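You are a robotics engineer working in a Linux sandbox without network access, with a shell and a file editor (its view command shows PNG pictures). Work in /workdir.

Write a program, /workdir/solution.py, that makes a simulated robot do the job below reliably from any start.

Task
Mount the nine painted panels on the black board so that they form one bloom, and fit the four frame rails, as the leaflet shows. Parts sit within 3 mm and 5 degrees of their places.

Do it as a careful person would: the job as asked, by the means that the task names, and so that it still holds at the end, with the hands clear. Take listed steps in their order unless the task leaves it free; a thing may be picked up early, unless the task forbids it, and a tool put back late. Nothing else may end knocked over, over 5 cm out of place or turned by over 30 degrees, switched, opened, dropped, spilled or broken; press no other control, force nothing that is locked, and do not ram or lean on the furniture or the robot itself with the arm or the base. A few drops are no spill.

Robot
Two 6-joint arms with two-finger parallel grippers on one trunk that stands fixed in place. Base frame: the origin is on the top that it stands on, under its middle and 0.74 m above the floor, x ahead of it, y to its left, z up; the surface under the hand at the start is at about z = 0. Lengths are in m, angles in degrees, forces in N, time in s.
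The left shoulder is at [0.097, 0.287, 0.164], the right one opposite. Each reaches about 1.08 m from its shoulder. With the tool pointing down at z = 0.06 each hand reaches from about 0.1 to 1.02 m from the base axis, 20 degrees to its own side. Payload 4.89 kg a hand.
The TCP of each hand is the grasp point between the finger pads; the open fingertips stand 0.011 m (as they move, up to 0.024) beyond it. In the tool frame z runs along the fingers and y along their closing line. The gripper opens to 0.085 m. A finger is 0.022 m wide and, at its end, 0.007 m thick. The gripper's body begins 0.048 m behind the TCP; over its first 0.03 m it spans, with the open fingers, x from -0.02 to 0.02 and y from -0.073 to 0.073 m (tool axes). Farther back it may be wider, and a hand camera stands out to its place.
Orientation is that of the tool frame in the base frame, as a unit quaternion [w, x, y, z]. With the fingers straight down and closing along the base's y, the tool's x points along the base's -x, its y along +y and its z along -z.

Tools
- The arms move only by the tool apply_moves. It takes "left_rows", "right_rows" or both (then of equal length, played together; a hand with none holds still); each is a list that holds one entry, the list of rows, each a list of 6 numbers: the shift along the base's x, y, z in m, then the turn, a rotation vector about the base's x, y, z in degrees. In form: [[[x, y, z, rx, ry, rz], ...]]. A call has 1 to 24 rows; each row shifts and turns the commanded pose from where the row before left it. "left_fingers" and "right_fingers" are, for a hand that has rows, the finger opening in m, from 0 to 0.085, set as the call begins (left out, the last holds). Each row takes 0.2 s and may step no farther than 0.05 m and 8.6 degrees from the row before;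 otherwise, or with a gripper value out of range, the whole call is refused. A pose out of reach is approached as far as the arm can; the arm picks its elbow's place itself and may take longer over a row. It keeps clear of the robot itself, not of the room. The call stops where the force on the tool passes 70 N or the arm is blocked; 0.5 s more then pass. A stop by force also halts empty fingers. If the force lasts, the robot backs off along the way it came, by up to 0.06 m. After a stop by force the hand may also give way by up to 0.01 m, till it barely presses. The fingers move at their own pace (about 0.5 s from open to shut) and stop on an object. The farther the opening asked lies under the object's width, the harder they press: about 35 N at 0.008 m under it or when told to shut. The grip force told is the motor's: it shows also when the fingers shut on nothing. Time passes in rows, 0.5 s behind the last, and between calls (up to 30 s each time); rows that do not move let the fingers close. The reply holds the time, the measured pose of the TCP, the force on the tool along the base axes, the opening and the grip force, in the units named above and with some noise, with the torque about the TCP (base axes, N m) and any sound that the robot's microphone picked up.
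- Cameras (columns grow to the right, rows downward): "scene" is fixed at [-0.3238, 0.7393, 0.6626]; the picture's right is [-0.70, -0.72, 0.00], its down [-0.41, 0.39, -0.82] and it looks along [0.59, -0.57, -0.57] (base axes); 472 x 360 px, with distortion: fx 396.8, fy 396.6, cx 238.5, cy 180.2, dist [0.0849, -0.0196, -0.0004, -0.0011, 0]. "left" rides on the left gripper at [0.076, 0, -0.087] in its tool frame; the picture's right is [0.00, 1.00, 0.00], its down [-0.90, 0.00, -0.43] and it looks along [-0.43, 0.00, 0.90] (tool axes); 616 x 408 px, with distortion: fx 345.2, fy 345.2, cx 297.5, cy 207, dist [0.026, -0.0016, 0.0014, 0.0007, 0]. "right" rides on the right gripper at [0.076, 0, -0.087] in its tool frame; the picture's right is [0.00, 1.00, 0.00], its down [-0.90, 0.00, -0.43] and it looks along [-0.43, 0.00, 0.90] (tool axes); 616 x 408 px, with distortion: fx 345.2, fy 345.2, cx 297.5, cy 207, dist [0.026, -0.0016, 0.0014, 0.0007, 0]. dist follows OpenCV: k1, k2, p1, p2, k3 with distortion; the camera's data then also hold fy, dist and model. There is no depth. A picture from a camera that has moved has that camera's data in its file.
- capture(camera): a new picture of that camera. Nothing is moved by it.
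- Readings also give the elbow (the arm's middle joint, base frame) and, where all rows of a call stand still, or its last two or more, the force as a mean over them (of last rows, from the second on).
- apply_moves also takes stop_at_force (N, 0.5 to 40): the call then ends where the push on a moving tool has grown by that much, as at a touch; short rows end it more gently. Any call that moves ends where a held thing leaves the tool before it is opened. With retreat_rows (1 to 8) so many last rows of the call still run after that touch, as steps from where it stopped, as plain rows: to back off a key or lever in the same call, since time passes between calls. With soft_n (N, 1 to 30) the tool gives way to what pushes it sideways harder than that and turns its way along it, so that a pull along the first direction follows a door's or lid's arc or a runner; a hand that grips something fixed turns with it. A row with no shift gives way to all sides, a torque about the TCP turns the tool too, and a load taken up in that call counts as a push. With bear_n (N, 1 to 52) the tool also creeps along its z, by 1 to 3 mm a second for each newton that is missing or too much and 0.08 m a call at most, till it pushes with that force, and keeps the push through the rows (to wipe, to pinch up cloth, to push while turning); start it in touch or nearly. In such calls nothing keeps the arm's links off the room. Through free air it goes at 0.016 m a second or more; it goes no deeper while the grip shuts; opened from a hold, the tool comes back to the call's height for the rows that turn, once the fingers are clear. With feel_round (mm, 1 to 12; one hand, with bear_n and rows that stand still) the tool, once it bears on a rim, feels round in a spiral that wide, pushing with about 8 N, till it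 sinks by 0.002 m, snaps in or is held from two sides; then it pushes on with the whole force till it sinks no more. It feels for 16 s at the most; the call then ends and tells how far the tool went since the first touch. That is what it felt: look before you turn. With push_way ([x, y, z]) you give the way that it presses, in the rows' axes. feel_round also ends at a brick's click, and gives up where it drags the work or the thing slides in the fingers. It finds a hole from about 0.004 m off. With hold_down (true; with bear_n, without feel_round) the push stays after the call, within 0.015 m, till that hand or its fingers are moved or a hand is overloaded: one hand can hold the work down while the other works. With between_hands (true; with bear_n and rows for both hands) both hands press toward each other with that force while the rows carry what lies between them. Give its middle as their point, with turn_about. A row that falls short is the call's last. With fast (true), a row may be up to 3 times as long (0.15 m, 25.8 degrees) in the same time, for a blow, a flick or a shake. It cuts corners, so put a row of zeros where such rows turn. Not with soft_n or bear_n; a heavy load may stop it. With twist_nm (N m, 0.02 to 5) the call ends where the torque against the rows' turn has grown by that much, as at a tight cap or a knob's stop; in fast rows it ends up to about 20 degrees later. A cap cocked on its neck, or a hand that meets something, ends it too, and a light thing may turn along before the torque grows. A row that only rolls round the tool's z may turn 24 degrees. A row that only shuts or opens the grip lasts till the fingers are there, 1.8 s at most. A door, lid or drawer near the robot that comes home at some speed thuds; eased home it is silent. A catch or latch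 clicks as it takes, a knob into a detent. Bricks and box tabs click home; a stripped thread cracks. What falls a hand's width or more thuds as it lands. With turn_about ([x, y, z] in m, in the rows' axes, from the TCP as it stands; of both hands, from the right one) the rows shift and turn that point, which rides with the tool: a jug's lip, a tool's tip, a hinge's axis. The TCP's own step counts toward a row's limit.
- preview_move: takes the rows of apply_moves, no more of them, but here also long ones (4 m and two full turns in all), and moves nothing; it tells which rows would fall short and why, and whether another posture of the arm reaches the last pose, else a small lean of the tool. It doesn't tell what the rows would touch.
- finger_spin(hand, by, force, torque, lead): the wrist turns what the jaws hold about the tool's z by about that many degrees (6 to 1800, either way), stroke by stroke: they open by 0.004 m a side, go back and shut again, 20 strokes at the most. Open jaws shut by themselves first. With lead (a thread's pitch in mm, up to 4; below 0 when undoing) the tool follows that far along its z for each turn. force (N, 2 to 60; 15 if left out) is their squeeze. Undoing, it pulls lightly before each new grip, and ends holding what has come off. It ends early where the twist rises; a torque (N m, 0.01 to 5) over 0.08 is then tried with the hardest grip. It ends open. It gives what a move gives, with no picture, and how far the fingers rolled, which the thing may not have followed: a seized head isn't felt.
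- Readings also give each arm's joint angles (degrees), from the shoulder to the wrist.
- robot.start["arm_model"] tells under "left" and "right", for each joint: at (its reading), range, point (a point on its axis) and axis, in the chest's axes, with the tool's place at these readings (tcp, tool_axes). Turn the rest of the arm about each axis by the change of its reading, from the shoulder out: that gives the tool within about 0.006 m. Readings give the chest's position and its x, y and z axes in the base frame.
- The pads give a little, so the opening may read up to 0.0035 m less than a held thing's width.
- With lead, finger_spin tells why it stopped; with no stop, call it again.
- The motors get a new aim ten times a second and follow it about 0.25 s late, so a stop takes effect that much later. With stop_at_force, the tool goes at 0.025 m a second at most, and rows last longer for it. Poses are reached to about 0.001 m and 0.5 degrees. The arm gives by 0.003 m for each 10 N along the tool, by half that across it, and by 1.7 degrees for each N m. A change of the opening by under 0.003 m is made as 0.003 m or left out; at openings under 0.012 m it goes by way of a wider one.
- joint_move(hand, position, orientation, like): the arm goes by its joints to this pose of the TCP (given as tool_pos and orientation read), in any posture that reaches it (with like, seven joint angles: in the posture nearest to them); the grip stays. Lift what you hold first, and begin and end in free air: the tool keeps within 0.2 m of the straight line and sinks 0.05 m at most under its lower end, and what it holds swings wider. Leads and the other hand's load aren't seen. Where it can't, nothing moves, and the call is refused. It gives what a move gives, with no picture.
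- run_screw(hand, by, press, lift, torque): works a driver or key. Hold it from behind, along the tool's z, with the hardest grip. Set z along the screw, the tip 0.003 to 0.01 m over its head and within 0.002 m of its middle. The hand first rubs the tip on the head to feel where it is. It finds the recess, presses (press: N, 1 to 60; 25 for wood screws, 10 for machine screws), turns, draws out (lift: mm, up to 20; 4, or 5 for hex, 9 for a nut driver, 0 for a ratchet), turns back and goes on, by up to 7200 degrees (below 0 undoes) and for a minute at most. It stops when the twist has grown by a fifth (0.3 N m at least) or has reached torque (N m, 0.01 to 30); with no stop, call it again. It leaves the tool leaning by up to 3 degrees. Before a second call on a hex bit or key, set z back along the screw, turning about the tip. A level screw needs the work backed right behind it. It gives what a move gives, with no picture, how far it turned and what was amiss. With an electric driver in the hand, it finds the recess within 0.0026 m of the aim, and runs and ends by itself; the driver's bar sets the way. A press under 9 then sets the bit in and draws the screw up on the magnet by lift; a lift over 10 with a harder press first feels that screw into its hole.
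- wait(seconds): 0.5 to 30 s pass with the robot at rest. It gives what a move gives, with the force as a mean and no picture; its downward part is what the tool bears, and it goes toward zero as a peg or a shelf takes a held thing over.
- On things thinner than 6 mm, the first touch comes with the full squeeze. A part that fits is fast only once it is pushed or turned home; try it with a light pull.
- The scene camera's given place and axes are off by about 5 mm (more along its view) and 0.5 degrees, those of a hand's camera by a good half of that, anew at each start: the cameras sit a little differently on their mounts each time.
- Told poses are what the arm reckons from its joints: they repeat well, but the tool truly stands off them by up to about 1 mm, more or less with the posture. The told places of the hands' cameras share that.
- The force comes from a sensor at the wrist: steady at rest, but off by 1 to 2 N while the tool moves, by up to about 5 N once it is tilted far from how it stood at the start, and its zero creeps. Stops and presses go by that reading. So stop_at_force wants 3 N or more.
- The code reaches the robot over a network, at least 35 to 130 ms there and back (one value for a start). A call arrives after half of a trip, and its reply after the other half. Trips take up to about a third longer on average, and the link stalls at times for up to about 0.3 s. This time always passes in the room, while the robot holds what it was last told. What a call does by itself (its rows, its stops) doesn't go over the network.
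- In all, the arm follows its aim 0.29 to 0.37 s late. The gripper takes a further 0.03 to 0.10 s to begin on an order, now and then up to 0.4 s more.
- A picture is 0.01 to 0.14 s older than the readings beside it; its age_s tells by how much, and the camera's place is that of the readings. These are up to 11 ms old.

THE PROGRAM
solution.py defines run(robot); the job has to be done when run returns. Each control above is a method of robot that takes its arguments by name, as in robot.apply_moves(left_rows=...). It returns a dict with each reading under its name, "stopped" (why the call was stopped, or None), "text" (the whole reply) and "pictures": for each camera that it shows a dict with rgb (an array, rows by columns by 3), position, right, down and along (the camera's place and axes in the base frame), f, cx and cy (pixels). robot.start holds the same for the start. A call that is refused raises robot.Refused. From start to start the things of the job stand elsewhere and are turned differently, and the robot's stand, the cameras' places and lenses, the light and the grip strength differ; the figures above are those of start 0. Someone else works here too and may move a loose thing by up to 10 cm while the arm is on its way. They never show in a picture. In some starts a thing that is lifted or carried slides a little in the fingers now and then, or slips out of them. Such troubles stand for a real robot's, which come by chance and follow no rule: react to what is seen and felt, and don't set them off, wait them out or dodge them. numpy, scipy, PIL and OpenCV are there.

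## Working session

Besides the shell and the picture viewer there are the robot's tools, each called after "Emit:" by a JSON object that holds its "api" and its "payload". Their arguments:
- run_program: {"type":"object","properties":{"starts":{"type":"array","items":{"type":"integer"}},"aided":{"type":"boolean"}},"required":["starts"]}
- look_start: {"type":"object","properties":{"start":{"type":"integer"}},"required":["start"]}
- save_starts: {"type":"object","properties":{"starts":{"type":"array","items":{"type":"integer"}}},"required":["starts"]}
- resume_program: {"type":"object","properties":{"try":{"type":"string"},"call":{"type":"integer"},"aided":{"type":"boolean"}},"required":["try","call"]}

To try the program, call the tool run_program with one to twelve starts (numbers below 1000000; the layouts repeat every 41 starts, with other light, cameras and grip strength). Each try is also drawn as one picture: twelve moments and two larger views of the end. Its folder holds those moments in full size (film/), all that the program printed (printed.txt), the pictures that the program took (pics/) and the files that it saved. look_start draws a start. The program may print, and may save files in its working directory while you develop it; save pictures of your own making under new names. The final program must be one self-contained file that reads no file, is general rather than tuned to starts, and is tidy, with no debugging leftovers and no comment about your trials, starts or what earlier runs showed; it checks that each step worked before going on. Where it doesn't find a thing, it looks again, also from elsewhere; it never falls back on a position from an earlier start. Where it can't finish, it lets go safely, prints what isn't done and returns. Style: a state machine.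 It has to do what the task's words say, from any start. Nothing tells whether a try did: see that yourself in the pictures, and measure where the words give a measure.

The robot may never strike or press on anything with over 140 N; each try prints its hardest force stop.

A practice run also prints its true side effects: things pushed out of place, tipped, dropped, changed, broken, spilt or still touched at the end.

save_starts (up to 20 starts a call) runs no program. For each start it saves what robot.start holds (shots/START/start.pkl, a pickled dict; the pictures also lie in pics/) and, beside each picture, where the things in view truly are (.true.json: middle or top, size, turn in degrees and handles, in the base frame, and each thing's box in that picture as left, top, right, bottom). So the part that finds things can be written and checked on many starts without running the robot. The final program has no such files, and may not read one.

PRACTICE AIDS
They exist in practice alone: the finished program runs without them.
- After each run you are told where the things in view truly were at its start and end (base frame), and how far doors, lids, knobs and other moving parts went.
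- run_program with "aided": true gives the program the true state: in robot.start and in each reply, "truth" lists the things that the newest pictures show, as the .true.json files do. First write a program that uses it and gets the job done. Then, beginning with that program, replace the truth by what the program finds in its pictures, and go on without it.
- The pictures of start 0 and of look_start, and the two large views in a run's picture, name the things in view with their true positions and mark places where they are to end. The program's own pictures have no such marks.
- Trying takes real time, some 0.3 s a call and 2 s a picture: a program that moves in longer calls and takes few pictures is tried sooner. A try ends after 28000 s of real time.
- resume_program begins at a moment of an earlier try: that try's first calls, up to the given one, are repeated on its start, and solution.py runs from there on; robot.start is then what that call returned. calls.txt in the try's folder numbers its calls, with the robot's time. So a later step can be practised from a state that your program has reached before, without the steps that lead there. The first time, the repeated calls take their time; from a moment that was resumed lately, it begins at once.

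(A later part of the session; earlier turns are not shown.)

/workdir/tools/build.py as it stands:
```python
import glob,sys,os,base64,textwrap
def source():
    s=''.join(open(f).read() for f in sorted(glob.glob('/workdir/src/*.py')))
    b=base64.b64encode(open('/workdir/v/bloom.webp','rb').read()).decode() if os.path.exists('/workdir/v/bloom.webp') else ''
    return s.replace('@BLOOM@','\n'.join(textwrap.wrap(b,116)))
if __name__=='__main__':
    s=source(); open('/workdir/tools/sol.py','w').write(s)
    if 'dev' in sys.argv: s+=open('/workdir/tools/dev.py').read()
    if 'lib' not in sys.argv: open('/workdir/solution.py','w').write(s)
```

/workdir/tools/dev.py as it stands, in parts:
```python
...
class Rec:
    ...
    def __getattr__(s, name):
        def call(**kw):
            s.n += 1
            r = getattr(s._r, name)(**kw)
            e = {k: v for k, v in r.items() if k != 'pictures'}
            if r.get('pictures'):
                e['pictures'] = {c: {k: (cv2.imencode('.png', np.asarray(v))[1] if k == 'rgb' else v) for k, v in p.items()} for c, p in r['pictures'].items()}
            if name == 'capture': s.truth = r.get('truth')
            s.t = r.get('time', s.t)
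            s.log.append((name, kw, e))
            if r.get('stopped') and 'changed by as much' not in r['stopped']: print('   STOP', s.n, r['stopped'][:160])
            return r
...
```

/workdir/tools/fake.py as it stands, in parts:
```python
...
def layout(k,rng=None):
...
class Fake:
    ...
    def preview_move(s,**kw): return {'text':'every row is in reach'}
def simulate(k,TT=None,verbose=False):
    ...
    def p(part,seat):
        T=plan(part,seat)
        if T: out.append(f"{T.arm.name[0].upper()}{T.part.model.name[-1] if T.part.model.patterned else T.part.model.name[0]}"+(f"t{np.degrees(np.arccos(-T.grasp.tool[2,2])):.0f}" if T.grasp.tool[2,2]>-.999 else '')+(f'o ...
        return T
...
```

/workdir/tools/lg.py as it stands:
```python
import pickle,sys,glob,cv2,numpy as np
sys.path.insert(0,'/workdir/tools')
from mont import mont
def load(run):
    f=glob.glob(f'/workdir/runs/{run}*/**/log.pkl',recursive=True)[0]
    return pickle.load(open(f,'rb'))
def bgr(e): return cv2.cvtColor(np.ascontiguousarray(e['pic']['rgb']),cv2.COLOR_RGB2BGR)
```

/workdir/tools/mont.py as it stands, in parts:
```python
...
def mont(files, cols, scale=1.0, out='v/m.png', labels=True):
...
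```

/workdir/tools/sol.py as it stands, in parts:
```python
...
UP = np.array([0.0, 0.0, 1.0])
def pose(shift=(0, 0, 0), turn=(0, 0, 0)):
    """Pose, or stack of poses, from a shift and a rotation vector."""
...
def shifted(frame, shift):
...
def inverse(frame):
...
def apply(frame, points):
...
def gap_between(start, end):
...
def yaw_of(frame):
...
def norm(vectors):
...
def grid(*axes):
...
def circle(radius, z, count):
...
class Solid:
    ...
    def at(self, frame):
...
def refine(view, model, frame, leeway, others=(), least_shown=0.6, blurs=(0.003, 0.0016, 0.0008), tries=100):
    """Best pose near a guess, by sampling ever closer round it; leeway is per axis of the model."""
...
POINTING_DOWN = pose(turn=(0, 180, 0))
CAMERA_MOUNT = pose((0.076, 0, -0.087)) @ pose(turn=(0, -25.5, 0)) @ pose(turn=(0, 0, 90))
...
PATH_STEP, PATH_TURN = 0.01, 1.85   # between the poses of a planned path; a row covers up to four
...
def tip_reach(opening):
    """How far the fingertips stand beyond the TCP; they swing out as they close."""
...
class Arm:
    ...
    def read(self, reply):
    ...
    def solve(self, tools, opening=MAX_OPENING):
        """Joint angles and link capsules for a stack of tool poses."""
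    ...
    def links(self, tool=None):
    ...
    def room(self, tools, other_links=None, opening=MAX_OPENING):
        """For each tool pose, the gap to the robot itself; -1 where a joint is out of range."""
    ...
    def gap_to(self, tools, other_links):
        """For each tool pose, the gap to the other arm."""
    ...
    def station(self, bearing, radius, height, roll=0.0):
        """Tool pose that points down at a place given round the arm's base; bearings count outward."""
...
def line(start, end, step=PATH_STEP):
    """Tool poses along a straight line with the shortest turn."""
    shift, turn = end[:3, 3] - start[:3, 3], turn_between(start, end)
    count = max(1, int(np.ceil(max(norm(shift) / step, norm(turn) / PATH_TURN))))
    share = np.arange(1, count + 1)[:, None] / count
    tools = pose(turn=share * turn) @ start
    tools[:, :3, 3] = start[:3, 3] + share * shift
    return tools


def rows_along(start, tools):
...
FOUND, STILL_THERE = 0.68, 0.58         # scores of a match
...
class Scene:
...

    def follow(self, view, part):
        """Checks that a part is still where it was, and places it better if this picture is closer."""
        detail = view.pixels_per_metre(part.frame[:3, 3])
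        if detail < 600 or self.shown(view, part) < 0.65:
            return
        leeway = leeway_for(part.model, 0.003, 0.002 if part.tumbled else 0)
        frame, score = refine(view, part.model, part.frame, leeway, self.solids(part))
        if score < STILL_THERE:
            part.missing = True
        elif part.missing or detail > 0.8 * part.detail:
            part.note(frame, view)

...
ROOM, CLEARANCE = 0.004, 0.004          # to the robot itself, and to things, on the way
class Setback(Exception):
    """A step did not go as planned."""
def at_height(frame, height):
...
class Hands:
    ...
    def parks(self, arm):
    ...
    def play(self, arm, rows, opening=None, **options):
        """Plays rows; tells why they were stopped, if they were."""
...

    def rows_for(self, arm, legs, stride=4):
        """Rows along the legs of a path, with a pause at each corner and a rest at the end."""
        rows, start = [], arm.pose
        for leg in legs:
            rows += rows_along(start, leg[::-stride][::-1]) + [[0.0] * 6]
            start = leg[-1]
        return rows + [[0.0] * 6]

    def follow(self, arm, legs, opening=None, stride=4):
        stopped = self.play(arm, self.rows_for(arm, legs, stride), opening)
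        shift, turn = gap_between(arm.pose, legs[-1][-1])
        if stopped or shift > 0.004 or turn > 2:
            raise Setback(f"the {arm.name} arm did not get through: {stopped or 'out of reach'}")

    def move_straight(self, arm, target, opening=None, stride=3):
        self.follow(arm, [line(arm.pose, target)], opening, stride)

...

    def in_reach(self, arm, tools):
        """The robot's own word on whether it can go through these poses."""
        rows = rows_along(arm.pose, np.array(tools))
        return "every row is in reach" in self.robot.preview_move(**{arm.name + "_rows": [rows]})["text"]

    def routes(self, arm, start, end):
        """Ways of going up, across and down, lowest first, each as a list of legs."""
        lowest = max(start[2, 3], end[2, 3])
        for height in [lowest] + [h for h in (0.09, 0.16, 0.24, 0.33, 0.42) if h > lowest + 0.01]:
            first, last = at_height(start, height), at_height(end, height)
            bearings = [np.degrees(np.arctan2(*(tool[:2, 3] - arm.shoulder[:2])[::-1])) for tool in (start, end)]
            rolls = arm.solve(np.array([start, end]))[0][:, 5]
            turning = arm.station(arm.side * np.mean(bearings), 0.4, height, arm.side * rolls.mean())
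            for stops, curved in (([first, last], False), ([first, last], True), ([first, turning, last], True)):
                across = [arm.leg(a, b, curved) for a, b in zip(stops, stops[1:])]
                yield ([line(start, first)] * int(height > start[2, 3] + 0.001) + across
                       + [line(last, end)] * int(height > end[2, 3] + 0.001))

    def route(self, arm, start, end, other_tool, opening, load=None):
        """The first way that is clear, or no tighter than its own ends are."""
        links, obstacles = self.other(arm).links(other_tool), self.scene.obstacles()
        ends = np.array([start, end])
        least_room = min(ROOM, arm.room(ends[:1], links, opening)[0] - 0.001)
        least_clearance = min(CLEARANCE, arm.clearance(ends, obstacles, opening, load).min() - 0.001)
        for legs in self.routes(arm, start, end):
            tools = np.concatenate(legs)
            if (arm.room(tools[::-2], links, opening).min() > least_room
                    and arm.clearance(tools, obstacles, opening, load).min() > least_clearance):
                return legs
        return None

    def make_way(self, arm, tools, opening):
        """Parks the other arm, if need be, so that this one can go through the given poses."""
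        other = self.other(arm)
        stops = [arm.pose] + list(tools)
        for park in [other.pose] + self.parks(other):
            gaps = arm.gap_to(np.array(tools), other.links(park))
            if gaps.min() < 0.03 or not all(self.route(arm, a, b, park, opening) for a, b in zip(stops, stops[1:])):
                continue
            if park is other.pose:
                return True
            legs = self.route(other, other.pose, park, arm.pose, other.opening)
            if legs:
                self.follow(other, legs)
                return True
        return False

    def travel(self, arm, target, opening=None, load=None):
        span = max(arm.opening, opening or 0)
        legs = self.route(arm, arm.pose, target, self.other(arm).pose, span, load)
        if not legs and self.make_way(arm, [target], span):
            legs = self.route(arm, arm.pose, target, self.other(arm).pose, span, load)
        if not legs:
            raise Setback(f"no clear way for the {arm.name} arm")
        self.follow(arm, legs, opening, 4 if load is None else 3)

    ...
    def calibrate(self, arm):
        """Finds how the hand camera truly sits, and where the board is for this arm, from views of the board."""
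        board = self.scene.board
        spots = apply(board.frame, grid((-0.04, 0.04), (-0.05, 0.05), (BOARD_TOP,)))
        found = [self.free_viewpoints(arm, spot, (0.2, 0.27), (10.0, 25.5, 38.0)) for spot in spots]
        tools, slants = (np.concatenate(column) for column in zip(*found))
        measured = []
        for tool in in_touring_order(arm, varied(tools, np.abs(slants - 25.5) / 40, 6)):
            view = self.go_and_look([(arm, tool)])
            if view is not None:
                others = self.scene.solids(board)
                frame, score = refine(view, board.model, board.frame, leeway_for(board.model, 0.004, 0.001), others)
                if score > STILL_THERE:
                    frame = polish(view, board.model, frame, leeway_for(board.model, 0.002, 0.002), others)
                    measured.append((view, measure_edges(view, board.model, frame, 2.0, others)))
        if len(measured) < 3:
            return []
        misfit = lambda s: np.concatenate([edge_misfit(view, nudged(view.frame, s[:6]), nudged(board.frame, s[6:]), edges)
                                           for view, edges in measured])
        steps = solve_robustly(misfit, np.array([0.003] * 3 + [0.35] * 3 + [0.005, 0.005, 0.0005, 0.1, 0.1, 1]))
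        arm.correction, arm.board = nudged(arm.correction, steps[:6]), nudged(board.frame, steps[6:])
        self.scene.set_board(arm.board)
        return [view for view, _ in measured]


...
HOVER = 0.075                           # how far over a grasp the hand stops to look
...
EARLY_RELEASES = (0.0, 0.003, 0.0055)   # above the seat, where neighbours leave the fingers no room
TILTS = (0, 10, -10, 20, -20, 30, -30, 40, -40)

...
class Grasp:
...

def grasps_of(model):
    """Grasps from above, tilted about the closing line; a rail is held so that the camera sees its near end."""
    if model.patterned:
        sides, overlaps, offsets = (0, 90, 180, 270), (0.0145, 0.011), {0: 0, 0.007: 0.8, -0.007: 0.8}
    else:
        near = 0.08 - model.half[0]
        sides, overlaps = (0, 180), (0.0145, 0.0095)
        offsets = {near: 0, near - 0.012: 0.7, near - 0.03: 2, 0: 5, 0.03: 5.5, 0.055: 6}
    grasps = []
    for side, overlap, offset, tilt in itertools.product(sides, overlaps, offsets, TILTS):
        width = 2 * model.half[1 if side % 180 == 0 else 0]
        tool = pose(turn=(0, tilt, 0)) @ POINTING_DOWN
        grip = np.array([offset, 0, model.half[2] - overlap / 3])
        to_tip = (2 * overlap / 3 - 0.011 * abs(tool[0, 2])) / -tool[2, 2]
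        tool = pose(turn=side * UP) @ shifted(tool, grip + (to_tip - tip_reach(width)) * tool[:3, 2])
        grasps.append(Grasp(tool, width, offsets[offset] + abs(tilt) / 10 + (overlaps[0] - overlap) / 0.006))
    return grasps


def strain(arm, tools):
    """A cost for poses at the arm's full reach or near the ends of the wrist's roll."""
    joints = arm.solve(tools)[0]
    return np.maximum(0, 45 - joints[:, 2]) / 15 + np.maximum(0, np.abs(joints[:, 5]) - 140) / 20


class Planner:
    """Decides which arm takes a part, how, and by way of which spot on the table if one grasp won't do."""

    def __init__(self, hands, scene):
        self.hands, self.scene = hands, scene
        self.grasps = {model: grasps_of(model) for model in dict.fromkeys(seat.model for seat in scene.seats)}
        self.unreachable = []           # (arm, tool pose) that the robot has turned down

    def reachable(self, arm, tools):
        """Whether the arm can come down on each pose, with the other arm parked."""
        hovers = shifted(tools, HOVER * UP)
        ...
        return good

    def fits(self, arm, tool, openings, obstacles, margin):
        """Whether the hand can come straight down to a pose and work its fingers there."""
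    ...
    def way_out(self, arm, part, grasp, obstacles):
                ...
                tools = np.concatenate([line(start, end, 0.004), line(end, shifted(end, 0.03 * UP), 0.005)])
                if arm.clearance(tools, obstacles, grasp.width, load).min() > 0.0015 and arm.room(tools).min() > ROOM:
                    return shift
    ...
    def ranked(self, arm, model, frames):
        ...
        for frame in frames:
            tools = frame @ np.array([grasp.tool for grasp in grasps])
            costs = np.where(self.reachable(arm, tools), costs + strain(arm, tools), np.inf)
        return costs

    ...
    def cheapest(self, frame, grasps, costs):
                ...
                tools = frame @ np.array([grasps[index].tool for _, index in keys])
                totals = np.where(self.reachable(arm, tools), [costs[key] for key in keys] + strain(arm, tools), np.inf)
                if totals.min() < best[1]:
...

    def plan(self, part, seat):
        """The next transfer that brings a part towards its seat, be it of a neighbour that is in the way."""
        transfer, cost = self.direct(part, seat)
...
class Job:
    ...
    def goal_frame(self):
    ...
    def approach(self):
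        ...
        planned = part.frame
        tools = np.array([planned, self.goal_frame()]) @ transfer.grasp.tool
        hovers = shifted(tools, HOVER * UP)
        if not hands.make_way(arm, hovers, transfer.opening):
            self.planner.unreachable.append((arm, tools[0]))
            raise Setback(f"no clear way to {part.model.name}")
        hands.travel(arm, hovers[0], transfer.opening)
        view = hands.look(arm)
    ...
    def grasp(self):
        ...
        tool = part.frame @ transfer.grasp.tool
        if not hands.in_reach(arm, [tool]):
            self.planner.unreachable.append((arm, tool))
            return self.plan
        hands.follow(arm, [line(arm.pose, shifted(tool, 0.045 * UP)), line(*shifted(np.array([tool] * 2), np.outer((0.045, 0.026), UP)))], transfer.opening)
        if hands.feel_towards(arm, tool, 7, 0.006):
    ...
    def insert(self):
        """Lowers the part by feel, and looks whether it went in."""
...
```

```bash
cd /workdir; cat > tools/ed.py <<'E'
def sub(f,*pairs):
    p='/workdir/src/'+f if not f.startswith('tools') else '/workdir/'+f
    import glob; p=glob.glob(p+'*')[0]; s=open(p).read()
    for a,b in zip(pairs[::2],pairs[1::2]):
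        assert s.count(a)==1,(s.count(a),a)
        s=s.replace(a,b)
    open(p,'w').write(s)
def block(f,start,end,new):
    """replace from the line starting with start up to (not including) the line starting with end"""
    import glob; p=glob.glob(('/workdir/src/'+f if not f.startswith('tools') else '/workdir/'+f)+'*')[0]; s=open(p).read()
    assert s.count(start)==1,(s.count(start),start); i=s.index(start); j=s.index(end,i+1) if end else len(s)
    open(p,'w').write(s[:i]+new+s[j:])
E
cat > /tmp/e.py <<'E'
import sys; sys.path.insert(0,'/workdir/tools')
from ed import *
block('f','    def rows_for(','    def follow(','''    def rows_for(self, arm, legs, pace):
        """Rows along the legs of a path, with a pause at each corner and a rest at the end."""
        rows, start = [], arm.pose
        for leg in legs:
            leg = np.concatenate([line(a, b, PATH_STEP * 1.1) for a, b in zip([start, *leg], leg)])
            rows += rows_along(start, leg[::-pace][::-1]) + [[0.0] * 6]
            start = leg[-1]
        return rows + [[0.0] * 6]

''')
sub('f','opening=None, stride=4):\n        stopped = self.play(arm, self.rows_for(arm, legs, stride), opening)','opening=None, pace=4):\n        stopped = self.play(arm, self.rows_for(arm, legs, pace), opening)',
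 'opening=None, stride=3):\n        self.follow(arm, [line(arm.pose, target)], opening, stride)','opening=None):\n        self.follow(arm, [line(arm.pose, target)], opening, 3)')
sub('d','norm(turn) / PATH_TURN','norm(turn) / (PATH_TURN + 0.2)')
block('f','    def routes(','    def route(','''    def routes(self, arm, start, end):
        """Ways of going up or down, across, and up or down again, each as a list of legs."""
        low, high = sorted((start[2, 3], end[2, 3]))
        levels = np.array([0.09, 0.16, 0.24, 0.33, 0.42])
        between, above = levels[(levels > low + 0.02) & (levels < high - 0.02)], levels[levels > high + 0.01]
        bearing = np.mean([np.degrees(np.arctan2(*(tool[:2, 3] - arm.shoulder[:2])[::-1])) for tool in (start, end)])
        roll = arm.solve(np.array([start, end]))[0][:, 5].mean()
        for detour, height in itertools.product((False, True), [high, *between[::-1], *[low][:int(high > low + 0.02)], *above]):
            first, last = at_height(start, height), at_height(end, height)
            stops = [first, *[arm.station(arm.side * bearing, 0.42, height, arm.side * roll)][:detour], last]
            for curved in (False, True):
                across = [arm.leg(a, b, curved) for a, b in zip(stops, stops[1:])]
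                yield ([line(start, first)] * int(abs(height - start[2, 3]) > 0.001) + across
                       + [line(last, end)] * int(abs(height - end[2, 3]) > 0.001))

''')
block('f','    def make_way(','    def travel(','''    def way_for(self, arm, tools, opening):
        """The legs, maybe none, that park the other arm so that this one can go through the poses; else None."""
        other = self.other(arm)
        stops = [arm.pose, *tools]
        for park in [other.pose] + self.parks(other):
            if (arm.gap_to(np.array(tools), other.links(park)).min() > 0.03
                    and all(self.route(arm, a, b, park, opening) for a, b in zip(stops, stops[1:]))):
                legs = [] if park is other.pose else self.route(other, other.pose, park, arm.pose, other.opening)
                if legs is not None:
                    return legs
        return None

    def make_way(self, arm, tools, opening):
        legs = self.way_for(arm, tools, opening)
        if legs:
            self.follow(self.other(arm), legs)
        return legs is not None

''')
sub('f','''np.array([0.003] * 3 + [0.35] * 3 + [0.005, 0.005, 0.0005, 0.1, 0.1, 1])''','''np.array([0.003] * 3 + [0.35] * 3 + [0.005, 0.005, 0, 0, 0, 1])''')
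block('g','def grasps_of(','def strain(','''def grasps_of(model):
    """Grasps from above, tilted about the closing line. They cost more if the camera sees neither end."""
    if model.patterned:
        sides, overlaps, offsets = (0, 90, 180, 270), (0.0145, 0.011), (0, 0.007, -0.007)
    else:
        sides, overlaps, offsets = (0, 180), (0.0145, 0.0095), np.arange(-0.06, 0.061, 0.012)
    grasps = []
    for side, overlap, offset, tilt in itertools.product(sides, overlaps, offsets, TILTS):
        length, width = 2 * model.half[:2][::1 if side % 180 == 0 else -1]
        tool = pose(turn=(0, tilt, 0)) @ POINTING_DOWN
        grip = np.array([offset, 0, model.half[2] - overlap / 3])
        to_tip = (2 * overlap / 3 - 0.011 * abs(tool[0, 2])) / -tool[2, 2]
        tool = shifted(tool, grip + (to_tip - tip_reach(width)) * tool[:3, 2])
        ends = apply(inverse(tool @ CAMERA_MOUNT), grid((-length / 2, length / 2), (0,), model.half[2:]))
        unseen = np.abs(ends[:, 1] / ends[:, 2]).min() > 0.55
        cost = abs(tilt) / 10 + (overlaps[0] - overlap) / 0.006 + 7 * abs(offset) / length + 4 * unseen
        grasps.append(Grasp(pose(turn=side * UP) @ tool, width, cost))
    return grasps


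''')
block('g','    def reachable(','    def fits(','''    def strain(self, arm, tools):
        """A cost for coming down on each pose: near the arm's limits or the other arm; infinite out of reach."""
        hovers, other = shifted(tools, HOVER * UP), self.hands.other(arm)
        joints = arm.solve(tools)[0]
        costs = np.maximum(0, 45 - joints[:, 2]) / 15 + np.maximum(0, np.abs(joints[:, 5]) - 140) / 20
        good = (arm.room(tools) > 2 * ROOM) & (arm.room(hovers) > 2 * ROOM)
        for shunned_arm, shunned in self.refused + self.cut_off:
            shift, turn = gap_between(shunned, tools)
            good &= (shift > 0.02) | (turn > 7) | (shunned_arm is not arm)
        if good.any():
            passes = np.array([arm.gap_to(hovers[good], other.links(park)) for park in self.hands.parks(other)]) > 0.04
            costs[good] += np.where(passes.any(0), 0.5 * passes.argmax(0), np.inf)
        return np.where(good, costs, np.inf)

''')
block('g','def strain(arm, tools):\n    """A cost for poses at','class Planner','')
sub('g','''        self.unreachable = []           # (arm, tool pose) that the robot has turned down
''','''        self.refused = []               # (arm, tool pose) that the robot has turned down
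        self.cut_off = []               # (arm, tool pose) with no clear way to it at present
''','''            tools = frame @ np.array([grasp.tool for grasp in grasps])
            costs = np.where(self.reachable(arm, tools), costs + strain(arm, tools), np.inf)
''','''            costs = costs + self.strain(arm, frame @ np.array([grasp.tool for grasp in grasps]))
''','''totals = np.where(self.reachable(arm, tools), [costs[key] for key in keys] + strain(arm, tools), np.inf)''','''totals = [costs[key] for key in keys] + self.strain(arm, tools)''',
'''    def plan(self, part, seat):
        """The next''','''    def hovers(self, transfer):
        goal = transfer.goal if transfer.seat is None else self.scene.board.frame @ transfer.goal
        return shifted(np.array([transfer.part.frame, goal]) @ transfer.grasp.tool, HOVER * UP)

    def plan(self, part, seat):
        """The best next transfer to which there is a clear way, or None."""
        self.cut_off = []
        for _ in range(12):
            transfer = self.best_transfer(part, seat)
            if transfer is None or self.hands.way_for(transfer.arm, self.hovers(transfer), transfer.opening) is not None:
                return transfer
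            hovers = self.hovers(transfer)
            gets_to_part = self.hands.way_for(transfer.arm, hovers[:1], transfer.opening) is not None
            self.cut_off.append((transfer.arm, shifted(hovers[int(gets_to_part)], -HOVER * UP)))
        return None

    def best_transfer(self, part, seat):
        """The next''')
sub('h','''        tools = np.array([planned, self.goal_frame()]) @ transfer.grasp.tool
        hovers = shifted(tools, HOVER * UP)
        if not hands.make_way(arm, hovers, transfer.opening):
            self.planner.unreachable.append((arm, tools[0]))
            raise Setback(f"no clear way to {part.model.name}")
''','''        hovers = self.planner.hovers(transfer)
        hands.make_way(arm, hovers, transfer.opening)
''','self.planner.unreachable.append((arm, tool))','self.planner.refused.append((arm, tool))')
E
python3 /tmp/e.py; sed -i "s/T.grasp.tool\[2,2\]))\/10>1.9/T.grasp.tool[2,2]))\/10>3.9/" tools/fake.py; cat > tools/fakeall.sh <<'E'
cd /workdir; export OMP_NUM_THREADS=1; python3 tools/build.py lib
(timeout 550 python3 tools/fake.py $(seq 0 2 40) > v/f0.txt 2>&1 &  sleep 3; timeout 550 python3 tools/fake.py $(seq 1 2 40) > v/f1.txt 2>&1; wait); sort -n v/f0.txt v/f1.txt | cut -c1-260
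E
bash tools/fakeall.sh
```

```text
0 [0.282 0.08 ] 5s rows 1327 L3 L9 L1 L7 L6t10 L4 L8 L2t20 L5t30 Ls Rso18 Rl Rl []
1 [0.332 0.43 ] 6s rows 1393 calr4 L3 L9t30~ L9t10 L7t10 L1 L4 L6 L2 L8t10 L5 Ls Ls Ll Llt20o12 []
2 [ 0.332 -0.07 ] 7s rows 1482 R1 L9 L7 L3 L6 L4t10 L8 L2t40 L5t10 Rs Rs Rl Rlo6 []
3 [0.332 0.08 ] 5s rows 1458 L7 L3 R9 L1 L6 L4 L2 L8t10 L5 Ls Rs Rl Llo18 []
4 [0.332 0.03 ] 5s rows 1360 L7 L1 L9t10 L3 R4 L8t10 L2 L6 L5 Rs Rs Rl Rlt10o6 []
5 [0.332 0.03 ] 4s rows 1284 L1 L9 L3 L7 L4t10 L6 L2t40 L8 L5 Rs Rs Rl Ll []
6 [0.332 0.03 ] 5s rows 1377 L7t20 L9 R1t20 L3 L2 L8 L4t40 L6 L5 Rs Rs Rl Rl []
7 [0.332 0.03 ] 4s rows 1311 L9 L1 L3 L7 L8t10 L4 L6 L2t20 L5t10 Ls Rs Rl Rl []
8 [0.332 0.53 ] 5s rows 1295 L7 L9t10 L1 L3 L2t30 L6t20 L8t10 L4 L5 Ls Ls Ll Llt10o35 []
9 [0.332 0.03 ] 5s rows 1300 L7 L1 L9 L3 L4 L6 L2t40 L8 L5t20 Ls Rs Rl Rl []
10 [0.332 0.13 ] 6s rows 1328 L1 L9 L3 L7 L8 L4t20 L6t30 L2 L5 Ls Rs Ll Llo25 []
11 [ 0.332 -0.07 ] 5s rows 1485 R9 L3 L7 L1t40 L4 R6 L2t10 L8 L5 Rs Rs Ll Rl []
12 [ 0.332 -0.07 ] 4s rows 1295 R9 L7 L1 L3 L8 L2t10 L6 L4 L5t20 Rs Rs Rl Rl []
13 [0.332 0.13 ] 4s rows 1326 L7 L9t10 L1 L3t10 L4t20 L8 L6t20 L2 L5 Ls Rs Ll Rl []
14 [0.332 0.03 ] 5s rows 1348 L1 L3 L7t10 L9 L4 L6 L2t40 L8 L5 Ls Rs Rl Rl []
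15 [0.332 0.08 ] 4s rows 699 L1 L2t20~ L7 L9t10 ['plan: no way to take panel 3 to its seat', 'plan: no way to take panel 3 to its seat', 'plan: no way to take panel 3 to its seat', 'Not done: panel 2, panel 3, panel 4, panel 5, panel 6, panel 8, left short rai
16 [0.282 0.03 ] 5s rows 1330 L3 L9t10 L1 L7 L8t20 L4t10 L2t30 L6 L5 Rs Rs Ll Rlo18 []
17 [0.332 0.43 ] 4s rows 1343 calr4 L1 L3 L7t10 L9t10 L2 L6 L8t10 L4 L5t40 Ls Ls Ll Llt20 []
18 [ 0.332 -0.07 ] 4s rows 1299 L1 R9 L7 L3 L8 L2 L4t40 L6 L5t10 Rs Rs Rl Rl []
19 [ 0.332 -0.07 ] 5s rows 1487 R1 L7 L9t10 L3t20 L4 R8 L2 L6t10 L5 Rs Rs Rl Rlt20o18 []
20 [ 0.332 -0.07 ] 4s rows 1451 R3 R9 L7 L1 L4 L2t10 L8 L6t30 L5 Rs Rs Ll Rl []
21 [ 0.332 -0.07 ] 5s rows 1357 L3 L7 L9t10 L1t10 L4 R6 L8 R2 R5 Rs Rs Rl Rl []
22 [0.332 0.03 ] 4s rows 1302 L7 L1 L9t10 L3t30 L4 L8 L6 L2 L5 Ls Rs Rl Rl []
23 [ 0.332 -0.07 ] 5s rows 1382 L9 L7 L3 L1 R6 L8 L4 L2t20 L5 Rs Rs Rl Rl []
24 [ 0.332 -0.07 ] 24s rows 1312 R1 R9 L7 L3t10 L4 L2 R6 L8 L5 Rs Rl~ ['plan: no way to take short rail to its seat', 'plan: no way to take short rail to its seat', 'plan: no way to take short rail to its seat', 'Not done: right short rail, far long rail, near
25 [0.332 0.03 ] 5s rows 1333 L7 L1 L9 L3 L8 L6 L2 L4 R5 Rs Rs Rl Rl []
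26 [0.332 0.03 ] 4s rows 1326 L3 L7t10 L9 L1 L4 L6 L2t30 L8 L5t20 Rs Rst10 Rl Rl []
27 [ 0.332 -0.02 ] 5s rows 1522 R1 L9 L3 L7 L8 L2 L4t40 L6 L5 Rs Rs Ll Rl []
28 [ 0.332 -0.07 ] 5s rows 1441 R3 L7 L1 L9t30 L8 L2 L6 L4 L5 Rs Rs Rl Rlt10 []
29 [0.282 0.13 ] 7s rows 1383 L3 L7 L9 L1t10 L6t10 L8t40~ L8 L4 L2 L5t30 Ls Ls Ll Rl []
30 [ 0.332 -0.07 ] 5s rows 1457 R7 R3 L1 L9 L8 R6 L4t20 L2 L5 Rs Rs Rl Rlo18 []
31 [ 0.332 -0.07 ] 5s rows 1523 R7 R1 L9 L3 L2 L4 R8t10 L6 R5 Rs Rst10 Rl Rl []
32 [ 0.282 -0.02 ] 6s rows 1409 L1 L7 L9 L3 L6 L8 L4t10 L2t30 L5 Rs Rs Rl Rlt10o25 []
33 [0.332 0.53 ] 7s rows 1384 L9t10 L3t10 L1 L7 L6 L4 L2 L8t10 L5 Ls Ls Ll Llt40! []
34 [ 0.332 -0.02 ] 5s rows 1439 L9 L3 L1t10 L7t40 L6 L8 R4 L2t30 L5 Rs Rs Rl Rl []
35 [ 0.332 -0.02 ] 4s rows 1404 L7 L9 L1t40 L3t10 R2 L6 L4 L8 L5 Rs Rs Rl Rl []
36 [0.332 0.03 ] 4s rows 1243 L1 L3 L9t10 L7 L4 L2 L8t10 L6t10 L5 Rs Rs Rl Rl []
37 [ 0.282 -0.07 ] 7s rows 1527 R1 L3 L9 L7 L4 R6 R2t10 L8t40~ L8 L5 Rs Rs Rl Rl []
38 [0.332 0.03 ] 4s rows 1242 L7 L1t10 L3t30 L9 L4 L2 L8 L6 L5 Ls Rs Rl Rl []
39 [ 0.282 -0.02 ] 4s rows 1278 L1 L9 L3t30 L7 L4 L2t10 L6 L8 L5 Rs Rs Rl Rl []
40 [ 0.332 -0.07 ] 6s rows 1467 L7 R3 L9 L1t10 L8 L6 L4 L2 R5 Rs Rs Rl Rlo35 []
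```

```bash
cd /workdir; cat >> tools/t.py <<'E'
def plan_view(TT,label='',S=650,y0=None):
    b=[f for m,f in TT if m.name=='board'][0]; y0=b[1,3]+.55
    im=np.full((int(.85*S),int(1.15*S),3),235,np.uint8); px=lambda P:np.c_[(y0-P[:,1])*S,(.78-P[:,0])*S].round().astype(np.int32)
    for y in(.42,-.42): cv2.circle(im,tuple(px(np.array([[.06,y]]))[0]),int(.075*S),(90,90,90),-1)
    cv2.circle(im,tuple(px(np.zeros((1,2)))[0]),int(.045*S),(90,90,90),-1)
    for m,f in TT:
        for s in m.solids: cv2.polylines(im,[cv2.convexHull(px(s.at(f).corners))],True,(0,0,0),1)
        cv2.putText(im,m.name[-1] if m.patterned else m.name[0],tuple(px(f[None,:2,3])[0]+[-4,4]),0,.45,(0,0,255),1)
    cv2.putText(im,label,(5,20),0,.7,(255,0,0),2); return im
E
cat > tools/x.py <<'E'
from fake import *
mont([plan_view(layout(k),str(k)) for k in (15,24,33,8)],2,1,'v/a.png')
for k in (15,24):
    for m,f in layout(k): print(k,m.name,f[:2,3],round(yaw_of(f)),end='; ')
E
python3 tools/x.py
```

```text
15 panel 1 [0.458 0.286] -152; 15 panel 2 [0.182 0.307] -12; 15 panel 3 [0.17  0.393] 93; 15 panel 4 [0.37  0.396] -147; 15 panel 5 [0.337 0.267] 114; 15 panel 7 [0.516 0.387] 102; 15 panel 8 [0.54  0.325] 97; 15 panel 9 [0.26  0.534] -70; 15 short rail [ 0.186 -0.098] 2; 15 short rail [ 0.379 -0.149] 6; 15 long rail [ 0.31  -0.235] 3; 15 leaflet [0.669 0.005] -4; 15 board [0.332 0.08 ] 0; 15 clock face [ 0.337 -0.38 ] 0; 15 panel 6 [0.422 0.453] -56; 15 long rail [ 0.046 -0.14 ] -3; 24 panel 1 [ 0.139 -0.021] 17; 24 panel 2 [0.419 0.204] -91; 24 panel 3 [0.524 0.2  ] 41; 24 panel 4 [0.428 0.103] -26; 24 panel 5 [0.366 0.304] 133; 24 panel 6 [0.095 0.202] 168; 24 panel 7 [0.208 0.138] 146; 24 panel 8 [0.599 0.3  ] -126; 24 panel 9 [0.352 0.135] 144; 24 short rail [ 0.339 -0.45 ] -177; 24 long rail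 [ 0.304 -0.287] 11; 24 short rail [ 0.308 -0.354] 1; 24 long rail [ 0.332 -0.395] 0; 24 leaflet [ 0.589 -0.064] 3; 24 clock face [ 0.337 -0.53 ] 0; 24 board [ 0.332 -0.07 ] 0; 
```

View /workdir/v/a.png

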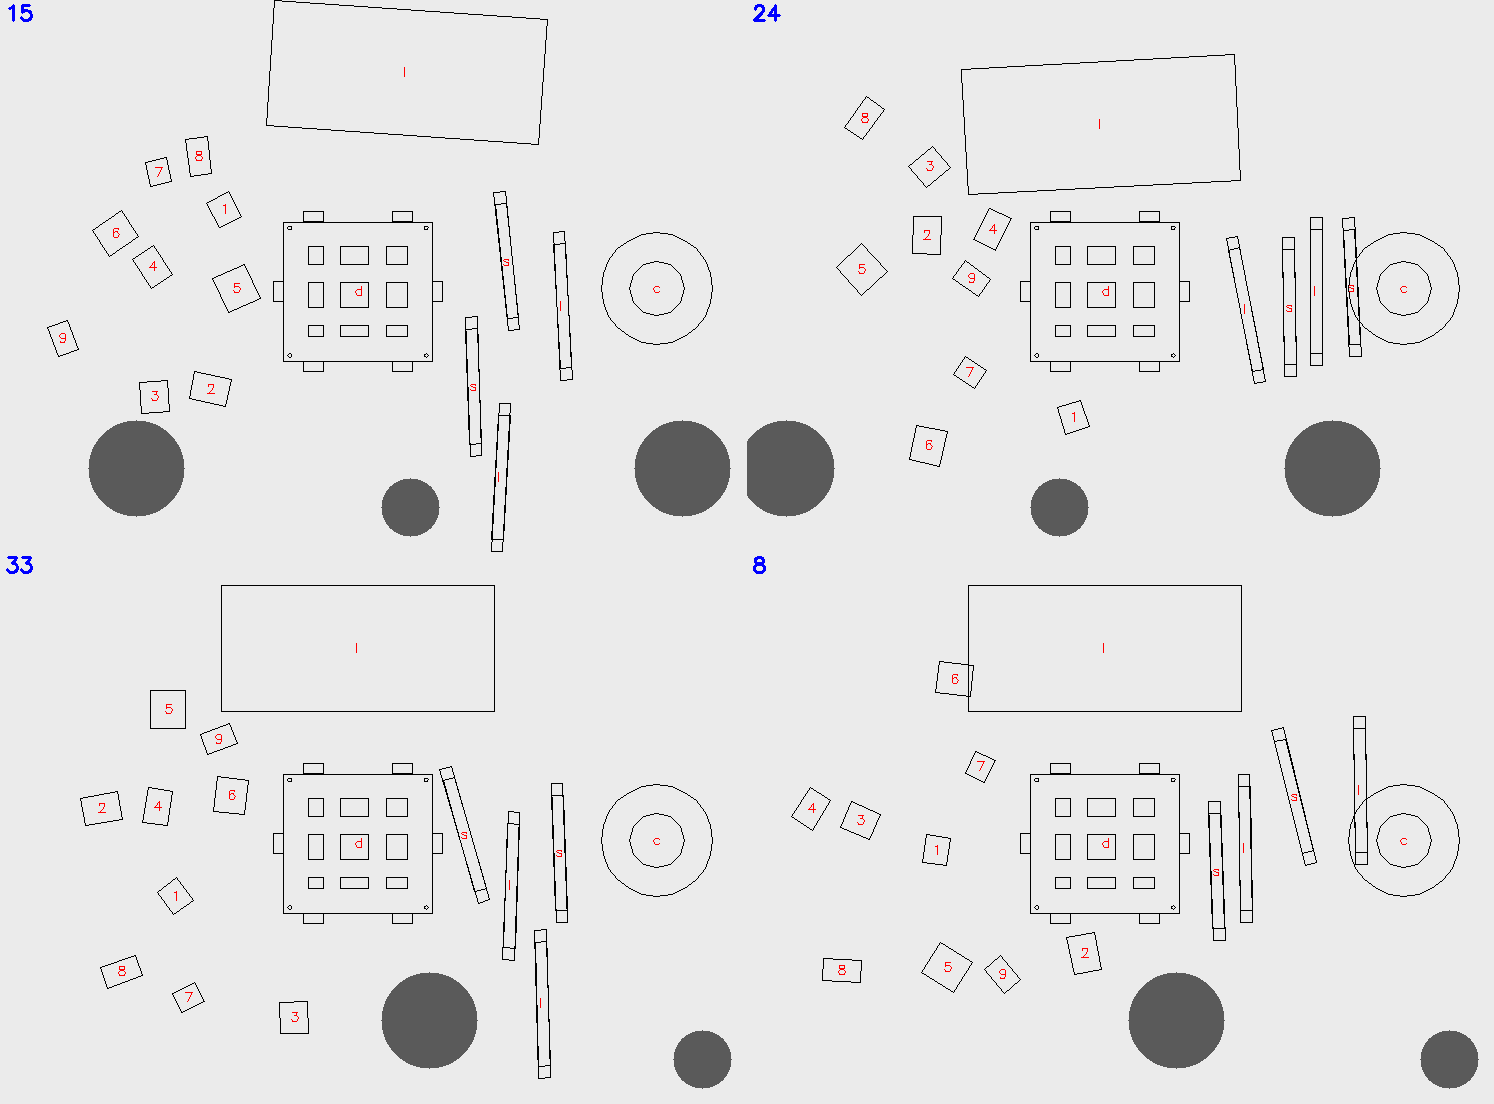

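```bash
cd /workdir; cat > /tmp/e.py <<'E'
import sys; sys.path.insert(0,'/workdir/tools')
from ed import *
sub('g','TILTS = (0, 10, -10, 20, -20, 30, -30, 40, -40)','TILTS = range(-50, 51, 10)','np.arange(-0.06, 0.061, 0.012)','0.011 * np.arange(-7, 8)')
block('g','    def strain(','    def fits(','''    def strain(self, arm, tools):
        """A cost for coming down on each pose: near the arm's limits or the other arm; infinite out of reach."""
        hovers, other = shifted(tools, HOVER * UP), self.hands.other(arm)
        joints = arm.solve(tools)[0]
        room = np.minimum(arm.room(tools), arm.room(hovers))
        costs = np.maximum(0, 45 - joints[:, 2]) / 15 + np.maximum(0, np.abs(joints[:, 5]) - 140) / 20 + tightness(room)
        for shunned_arm, shunned in self.refused + self.cut_off:
            shift, turn = gap_between(shunned, tools)
            costs[(shift < 0.02) & (turn < 7) & (shunned_arm is arm)] = np.inf
        good = np.isfinite(costs)
        if good.any():
            costs[good] += np.min([0.5 * index + tightness(arm.gap_to(hovers[good], other.links(park)) / 3)
                                   for index, park in enumerate(self.hands.parks(other))], 0)
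        return costs

''')
sub('g','class Planner:','''def tightness(gaps):
    """A cost for small gaps between the capsules, which stand a little proud of the robot."""
    return np.where(gaps > -0.004, np.maximum(0, 0.012 - gaps) / 0.004, np.inf)


class Planner:''','and arm.room(tools).min() > ROOM','and np.isfinite(tightness(arm.room(tools))).all()')
sub('f','''least_room = min(ROOM, arm.room(ends[:1], links, opening)[0] - 0.001)''','''least_room = np.clip(arm.room(ends, links, opening).min() - 0.002, -0.015, ROOM)''')
block('f','        for park in [other.pose] + self.parks(other):','                legs = [] if','''        parks = [other.pose] + self.parks(other)
        gaps = np.array([arm.gap_to(np.array(tools), other.links(park)).min() for park in parks])
        for park in (parks[index] for index in np.argsort(-np.minimum(gaps, 0.035).round(2), kind="stable")):
            if all(self.route(arm, a, b, park, opening) for a, b in zip(stops, stops[1:])):
''')
block('f','    def in_reach(','    def routes(','''    def in_reach(self, arm, legs):
        """The robot's own word on whether it can go along these legs."""
        share = 24 // len(legs)
        tools = np.concatenate([leg[::-int(np.ceil(len(leg) / share))][::-1] for leg in legs])
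        reply = self.robot.preview_move(**{arm.name + "_rows": [rows_along(arm.pose, tools)]})
        return "every row is in reach" in reply["text"]

''')
sub('h','''        hands.make_way(arm, hovers, transfer.opening)
        hands.travel(arm, hovers[0], transfer.opening)
''','''        hands.make_way(arm, hovers, transfer.opening)
        start, legs = arm.pose, []
        for hover in hovers:
            tool = shifted(hover, -HOVER * UP)
            legs += hands.route(arm, start, hover, hands.other(arm).pose, transfer.opening) or [hover[None]]
            if not hands.in_reach(arm, legs + [tool[None]]):
                self.planner.refused.append((arm, tool))
                return self.plan
            start = hover
        hands.travel(arm, hovers[0], transfer.opening)
''','''        if not hands.in_reach(arm, [tool]):
            self.planner.refused.append((arm, tool))
            return self.plan
''','')
sub('h','''        if score < STILL_THERE:
            frame, score = refine(view, model, frame, leeway * 2.5, least_shown=0.4, tries=300)
        if score < STILL_THERE:''','''        if score < STILL_THERE:
            frame, score = refine(view, model, frame, leeway * 2.5, least_shown=0.4, tries=300)
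        if score < 0.4:''')
sub('tools/dev.py',"            if r.get('stopped') and","            if name == 'preview_move' and 'every row is in reach' not in r['text']: print('   PREVIEW', s.n, r['text'][:260])\n            if r.get('stopped') and")
E
python3 /tmp/e.py; export OMP_NUM_THREADS=1; python3 tools/fake.py 15 24 33 37 29 1 | cut -c1-300; python3 tools/build.py dev
```

```text
15 [0.332 0.08 ] 9s rows 1484 L1 L3t50 L7 L9t10 R2 L4 L8 L6 L5 Ls Rs Rl Rl []
24 [ 0.332 -0.07 ] 8s rows 1569 R1 R9 L7 L3t10 L4 L2 R6 L8 L5 Rs Rso25 Ll Rl []
33 [0.332 0.53 ] 5s rows 1384 L9t10 L3t10 L1 L7 L6 L4 L2 L8t10 L5 Ls Ls Ll Llt30 []
37 [ 0.282 -0.07 ] 6s rows 1598 R1 L3 L9 L7 L4 R6 R2t10 R8t20 L5 Rs Rs Ll Rl []
29 [0.282 0.13 ] 8s rows 1348 L3 L7 L9 L1t10 L6t10 L8t40 L4 L2 L5t30 Ls Ls Ll Rl []
1 [0.332 0.43 ] 13s rows 1398 L3 L9t30~ L9t10 L7t10 L1 L4 L6 L2 L8t10 L5 Ls Ls Ll Llt30o12 []
```

Emit:
{"api": "run_program", "payload": {"starts": [5,15], "aided": true}}

```text
start 5: the program ran to its end; ended at 1751 s after 1377 calls; force stops 0; side effects: none; picture: runs/011_start5/film.png
truly, at the start (base frame, m): painted panel middle [0.295, 0.25, 0.009], turned -22.0 degrees; painted panel middle [0.215, 0.451, 0.009], turned -135.0 degrees; painted panel middle [0.404, 0.323, 0.009], turned -104.0 degrees; painted panel middle [0.257, 0.352, 0.009], turned -12.0 degrees; painted panel middle [0.41, 0.208, 0.009], turned -165.0 degrees; painted panel middle [0.388, 0.411, 0.009], turned -16.0 degrees; painted panel middle [0.448, 0.511, 0.009], turned -85.0 degrees; painted panel middle [0.519, 0.235, 0.009], turned -138.0 degrees; short frame rail middle [0.254, -0.153, 0.011], turned -4.0 degrees; long frame rail middle [0.332, -0.197, 0.011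], turned 0.0 degrees; short frame rail middle [0.339, -0.249, 0.011], turned 0.0 degrees; long frame rail middle [0.283, -0.292, 0.011], turned -2.0 degrees; framing leaflet middle [0.601, -0.099, 0.133], turned -101.0 degrees; back board middle [0.332, 0.03, 0.016], turned -90.0 degrees
truly, at the end (base frame, m): painted panel middle [0.388, 0.095, 0.018], turned -90.0 degrees; painted panel middle [0.389, 0.035, 0.018], turned -90.0 degrees; painted panel middle [0.389, -0.03, 0.018], turned -90.0 degrees; painted panel middle [0.328, 0.094, 0.018], turned -90.0 degrees; painted panel middle [0.327, 0.034, 0.018], turned -90.0 degrees; painted panel middle [0.327, -0.03, 0.018], turned -90.0 degrees; painted panel middle [0.272, 0.095, 0.018], turned -91.0 degrees; painted panel middle [0.273, 0.035, 0.018], turned -90.0 degrees; painted panel middle [0.273, -0.03, 0.018], turned -90.0 degrees; short frame rail middle [0.333, 0.135, 0.02], turned 0.0 degrees; long frame rail middle [0.431, 0.03, 0.02], turned 90.0 degrees; short frame rail middle [0.333, -0.075, 0.02], turned 0.0 degrees; long frame rail middle [0.232, 0.032, 0.031], turned 90.0 degrees; poured clock face middle [0.337, -0.43, 0.034], turned -70.0 degrees; drying puck middle [0.337, -0.43, 0.015], turned -90.0 degrees; clock case middle [0.357, -0.65, 0.021], turned -90.0 degrees
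.0 F [ 0.3  0.6 -1.6] | off [-0.959  2.438 10.975] [-0.5 -0.1 -0.4] max 3.2 12.0
1327  1695s cpu 0.2 align>insert slid [0.251 0.116 1.596] [ 0.1  0.9 -0.1] rel 0.0 F [ 0.2  1.  -0.3] 
1329  1698s cpu 0.2 insert>align slid [-0.184 -0.134 -1.272] [-0.  -0.5  0.1] rel 0.0 F [ 0.6  0.5 -0.9] | off [-1.314  1.625 10.445] [-0.3 -0.1 -0.3] max 2.6 11.0
1332  1700s cpu 0.2 align>insert slid [0.181 0.112 1.435] [ 0.   0.9 -0. ] rel 0.0 F [-0.3  0.5 -0.5] 
1334  1703s cpu 0.2 insert>align slid [-0.089 -0.062 -1.067] [-0.  -0.3  0. ] rel 0.0 F [ 0.2  1.2 -1. ] | off [-1.058  2.178 10.361] [-0.2  0.1  0.3] max 2.8 10.7
1337  1705s cpu 0.2 align>insert slid [0.052 0.114 0.745] [-0.   0.4 -0. ] rel 0.0 F [-0.1  0.4 -0.3] 
1339  1708s cpu 0.2 insert>align slid [-0.096 -0.121 -1.059] [-0.1 -0.7  0.1] rel 0.0 F [ 0.2  1.  -1. ] | off [-1.029  3.065 10.76 ] [-0.5  0.  -0.2] max 3.5 11.7
1342  1710s cpu 0.2 align>insert slid [0.094 0.128 0.948] [ 0.1  0.6 -0.1] rel 0.0 F [ 0.3  0.7 -0.1] 
1344  1713s cpu 0.2 insert>align slid [-0.039 -0.084 -0.441] [-0.  -0.2  0. ] rel 0.0 F [-0.1  1.1 -1.2] | off [-0.657  1.272 10.08 ] [-0.1 -0.2 -0.1] max 1.6 10.3
1347  1715s cpu 0.2 align>insert slid [0.055 0.051 0.683] [ 0.   0.3 -0. ] rel 0.0 F [ 0.   1.1 -0.4] 
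1349  1718s cpu 0.2 insert>align slid [-0.065 -0.096 -0.848] [ 0.  -0.3  0. ] rel 0.0 F [ 0.2  0.9 -0.9] | off [-0.443  1.933 10.521] [-0.2  0.1  0.3] max 2.3 11.0
1352  1720s cpu 0.2 align>insert slid [0.081 0.076 1.025] [ 0.   0.5 -0. ] rel 0.0 F [ 0.5  0.6 -0.5] 
1354  1723s cpu 0.2 insert>align slid [-0.093 -0.182 -1.367] [ 0.  -0.6  0.1] rel 0.0 F [ 0.   0.8 -1.1] | off [-2.288  2.223 11.022] [-0.5  0.1 -0.2] max 3.5 12.0
1357  1725s cpu 0.2 align>insert slid [0.132 0.194 1.401] [ 0.   0.7 -0.1] rel 0.0 F [ 0.   0.6 -0.3] 
1359  1728s cpu 0.2 insert>align slid [-0.12  -0.124 -1.212] [-0.1 -0.6  0.1] rel 0.0 F [-0.3  1.2 -1.4] | off [-0.899  2.253 10.829] [-0.5  0.   0.3] max 2.9 11.7
1362  1730s cpu 0.2 align>insert slid [0.114 0.121 1.202] [-0.   0.7 -0.1] rel 0.0 F [-0.2  0.7 -0.5] 
1364  1734s cpu 0.2 insert>align slid [-0.145 -0.164 -1.391] [ 0.  -0.8  0.1] rel 0.0 F [ 0.3  1.1 -0.9] | off [-1.666  1.96  11.002] [-0.6 -0.1 -0.6] max 3.5 12.2
1367  1736s cpu 0.2 align>insert slid [0.155 0.177 1.402] [ 0.   0.8 -0.1] rel 0.0 F [ 0.   0.7 -0.2] 
insert: long rail won't go in
1371  1743s cpu 0.0 recover>choose 
1375  1743s cpu 0.0 choose>finish near long rail try 10
1375  1750s cpu 0.0 finish>None 
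Not done: near long rail

start 15: the program ran to its end; ended at 400 s after 207 calls; force stops 0; side effects: none; picture: runs/011_start15/film.png
truly, at the start (base frame, m): painted panel middle [0.458, 0.286, 0.009], turned 118.0 degrees; painted panel middle [0.182, 0.307, 0.009], turned -102.0 degrees; painted panel middle [0.17, 0.393, 0.009], turned 3.0 degrees; painted panel middle [0.37, 0.396, 0.009], turned 123.0 degrees; painted panel middle [0.337, 0.267, 0.009], turned 24.0 degrees; painted panel middle [0.516, 0.387, 0.009], turned 12.0 degrees; painted panel middle [0.54, 0.325, 0.009], turned 7.0 degrees; painted panel middle [0.26, 0.534, 0.009], turned -160.0 degrees; short frame rail middle [0.186, -0.098, 0.011], turned 2.0 degrees; short frame rail middle [0.379, -0.149, 0.011], turned 6.0 degrees; long frame rail middle [0.31, -0.235, 0.011], turned 3.0 degrees; framing leaflet middle [0.669, 0.005, 0.133], turned -94.0 degrees; back board middle [0.332, 0.08, 0.016], turned -90.0 degrees; poured clock face middle [0.337, -0.38, 0.034], turned -70.0 degrees
truly, at the end (base frame, m): painted panel middle [0.387, 0.145, 0.018], turned -90.0 degrees; painted panel middle [0.182, 0.307, 0.009], turned -102.0 degrees; painted panel middle [0.387, 0.02, 0.018], turned -90.0 degrees; painted panel middle [0.37, 0.396, 0.009], turned 123.0 degrees; painted panel middle [0.337, 0.267, 0.009], turned 24.0 degrees; painted panel middle [0.271, 0.145, 0.018], turned -89.0 degrees; painted panel middle [0.54, 0.325, 0.009], turned 7.0 degrees; painted panel middle [0.26, 0.534, 0.009], turned -160.0 degrees; short frame rail middle [0.186, -0.098, 0.011], turned 2.0 degrees; short frame rail middle [0.379, -0.149, 0.011], turned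 6.0 degrees; long frame rail middle [0.31, -0.235, 0.011], turned 3.0 degrees
 off [ 0.259  0.324 -0.383] [-0.1 -0.7 -0.3] max 0.6 -0.1
  72   159s cpu 0.0 choose>plan panel 3 try 1
  72   159s cpu 2.7 plan>approach left panel 3 at [0.17  0.392 0.009] w 0.043 tilt 50 cost 6.0 open 0.065 out 0.000 rel 0.003 SEAT
  72   170s cpu 0.5 approach>grasp err [ 0.7 -0.3 -0.1] 0.5 tilt 0.0/0 
  77   176s cpu 0.0 grasp>lift w 0.0428 F [-2.3  0.3  0.5]
align: the left arm did not get through: out of reach
  84   191s cpu 0.0 recover>choose 
  88   191s cpu 0.0 choose>seek panel 3 try 2
  88   194s cpu 0.4 seek>plan missing clock face,panel 9
  90   194s cpu 0.1 plan>approach left panel 3 at [0.389 0.02  0.019] w 0.048 tilt 0 cost 0.0 open 0.070 out 0.000 rel 0.0 SEAT
  90   198s cpu 0.4 approach>grasp err [ 1.2 -0.3  0.2] -0.1 tilt 0.9/0 
  94   204s cpu 0.0 grasp>lift w 0.0480 F [-0.3  0.1  0.8]
  99   208s cpu 0.2 align>insert slid [-0.665  0.486  1.343] [-0.1  2.   0.3] rel 0.0 F [-0.4 -0.1  0.5] 
 101   210s cpu 0.2 insert>release slid [-0.357 -0.138  0.554] [-0.1 -2.  -0. ] rel 0.0 F [1.  0.5 3.5] | off [-0.012 -0.172 -0.986] [ 0.1 -1.8  0.2] max 0.5 -0.3
 106   215s cpu 0.4 verify>choose err [1.4 0.  0. ] -0.0 tilt 0.0/0 | off [-0.937  0.144  0.04 ] [ 0.1 -0.8  0.3] max 1.2 0.4
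 107   215s cpu 0.0 choose>plan panel 7 try 1
 107   215s cpu 0.1 plan>approach left panel 7 at [0.517 0.387 0.009] w 0.038 tilt 0 cost 0.0 open 0.060 out 0.000 rel 0.0 SEAT
 107   220s cpu 0.8 approach>grasp err [ 1.7 -0.1 -0.3] 0.4 tilt 0.0/0 
 111   225s cpu 0.0 grasp>lift w 0.0385 F [-0.4  0.   0.7]
 116   234s cpu 0.2 align>insert slid [-2.312 -0.509  4.24 ] [ 0.2  2.2 -0.3] rel 0.0 F [-0.6 -0.3  0.5] 
 118   236s cpu 0.2 insert>release slid [-0.084 -0.12   0.308] [ 0.  -2.2 -0.1] rel 0.0 F [-0.8  1.   3.7] | off [ 0.607 -0.241 -0.871] [-0.1 -2.2  0.6] max 1.2 -0.2
 123   241s cpu 0.4 verify>choose err [1.4 0.  0. ] -1.0 tilt 0.0/0 | off [-0.262 -0.055 -0.032] [-0.4 -1.   0.6] max 0.7 0.4
 124   241s cpu 0.0 choose>seek panel 9 try 1
seek: panel 9 is nowhere to be seen
 153   296s cpu 0.0 recover>choose 
 153   296s cpu 0.0 choose>seek panel 9 try 6
seek: the right arm did not get through: out of reach
 177   340s cpu 0.0 recover>choose 
 177   340s cpu 0.0 choose>seek panel 9 try 7
seek: panel 9 is nowhere to be seen
 205   392s cpu 0.0 recover>choose 
 205   392s cpu 0.0 choose>finish panel 9 try 11
 205   400s cpu 0.0 finish>None 
Not done: panel 2, panel 4, panel 5, panel 6, panel 8, panel 9, left short rail, right short rail, far long rail, near long rail
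```

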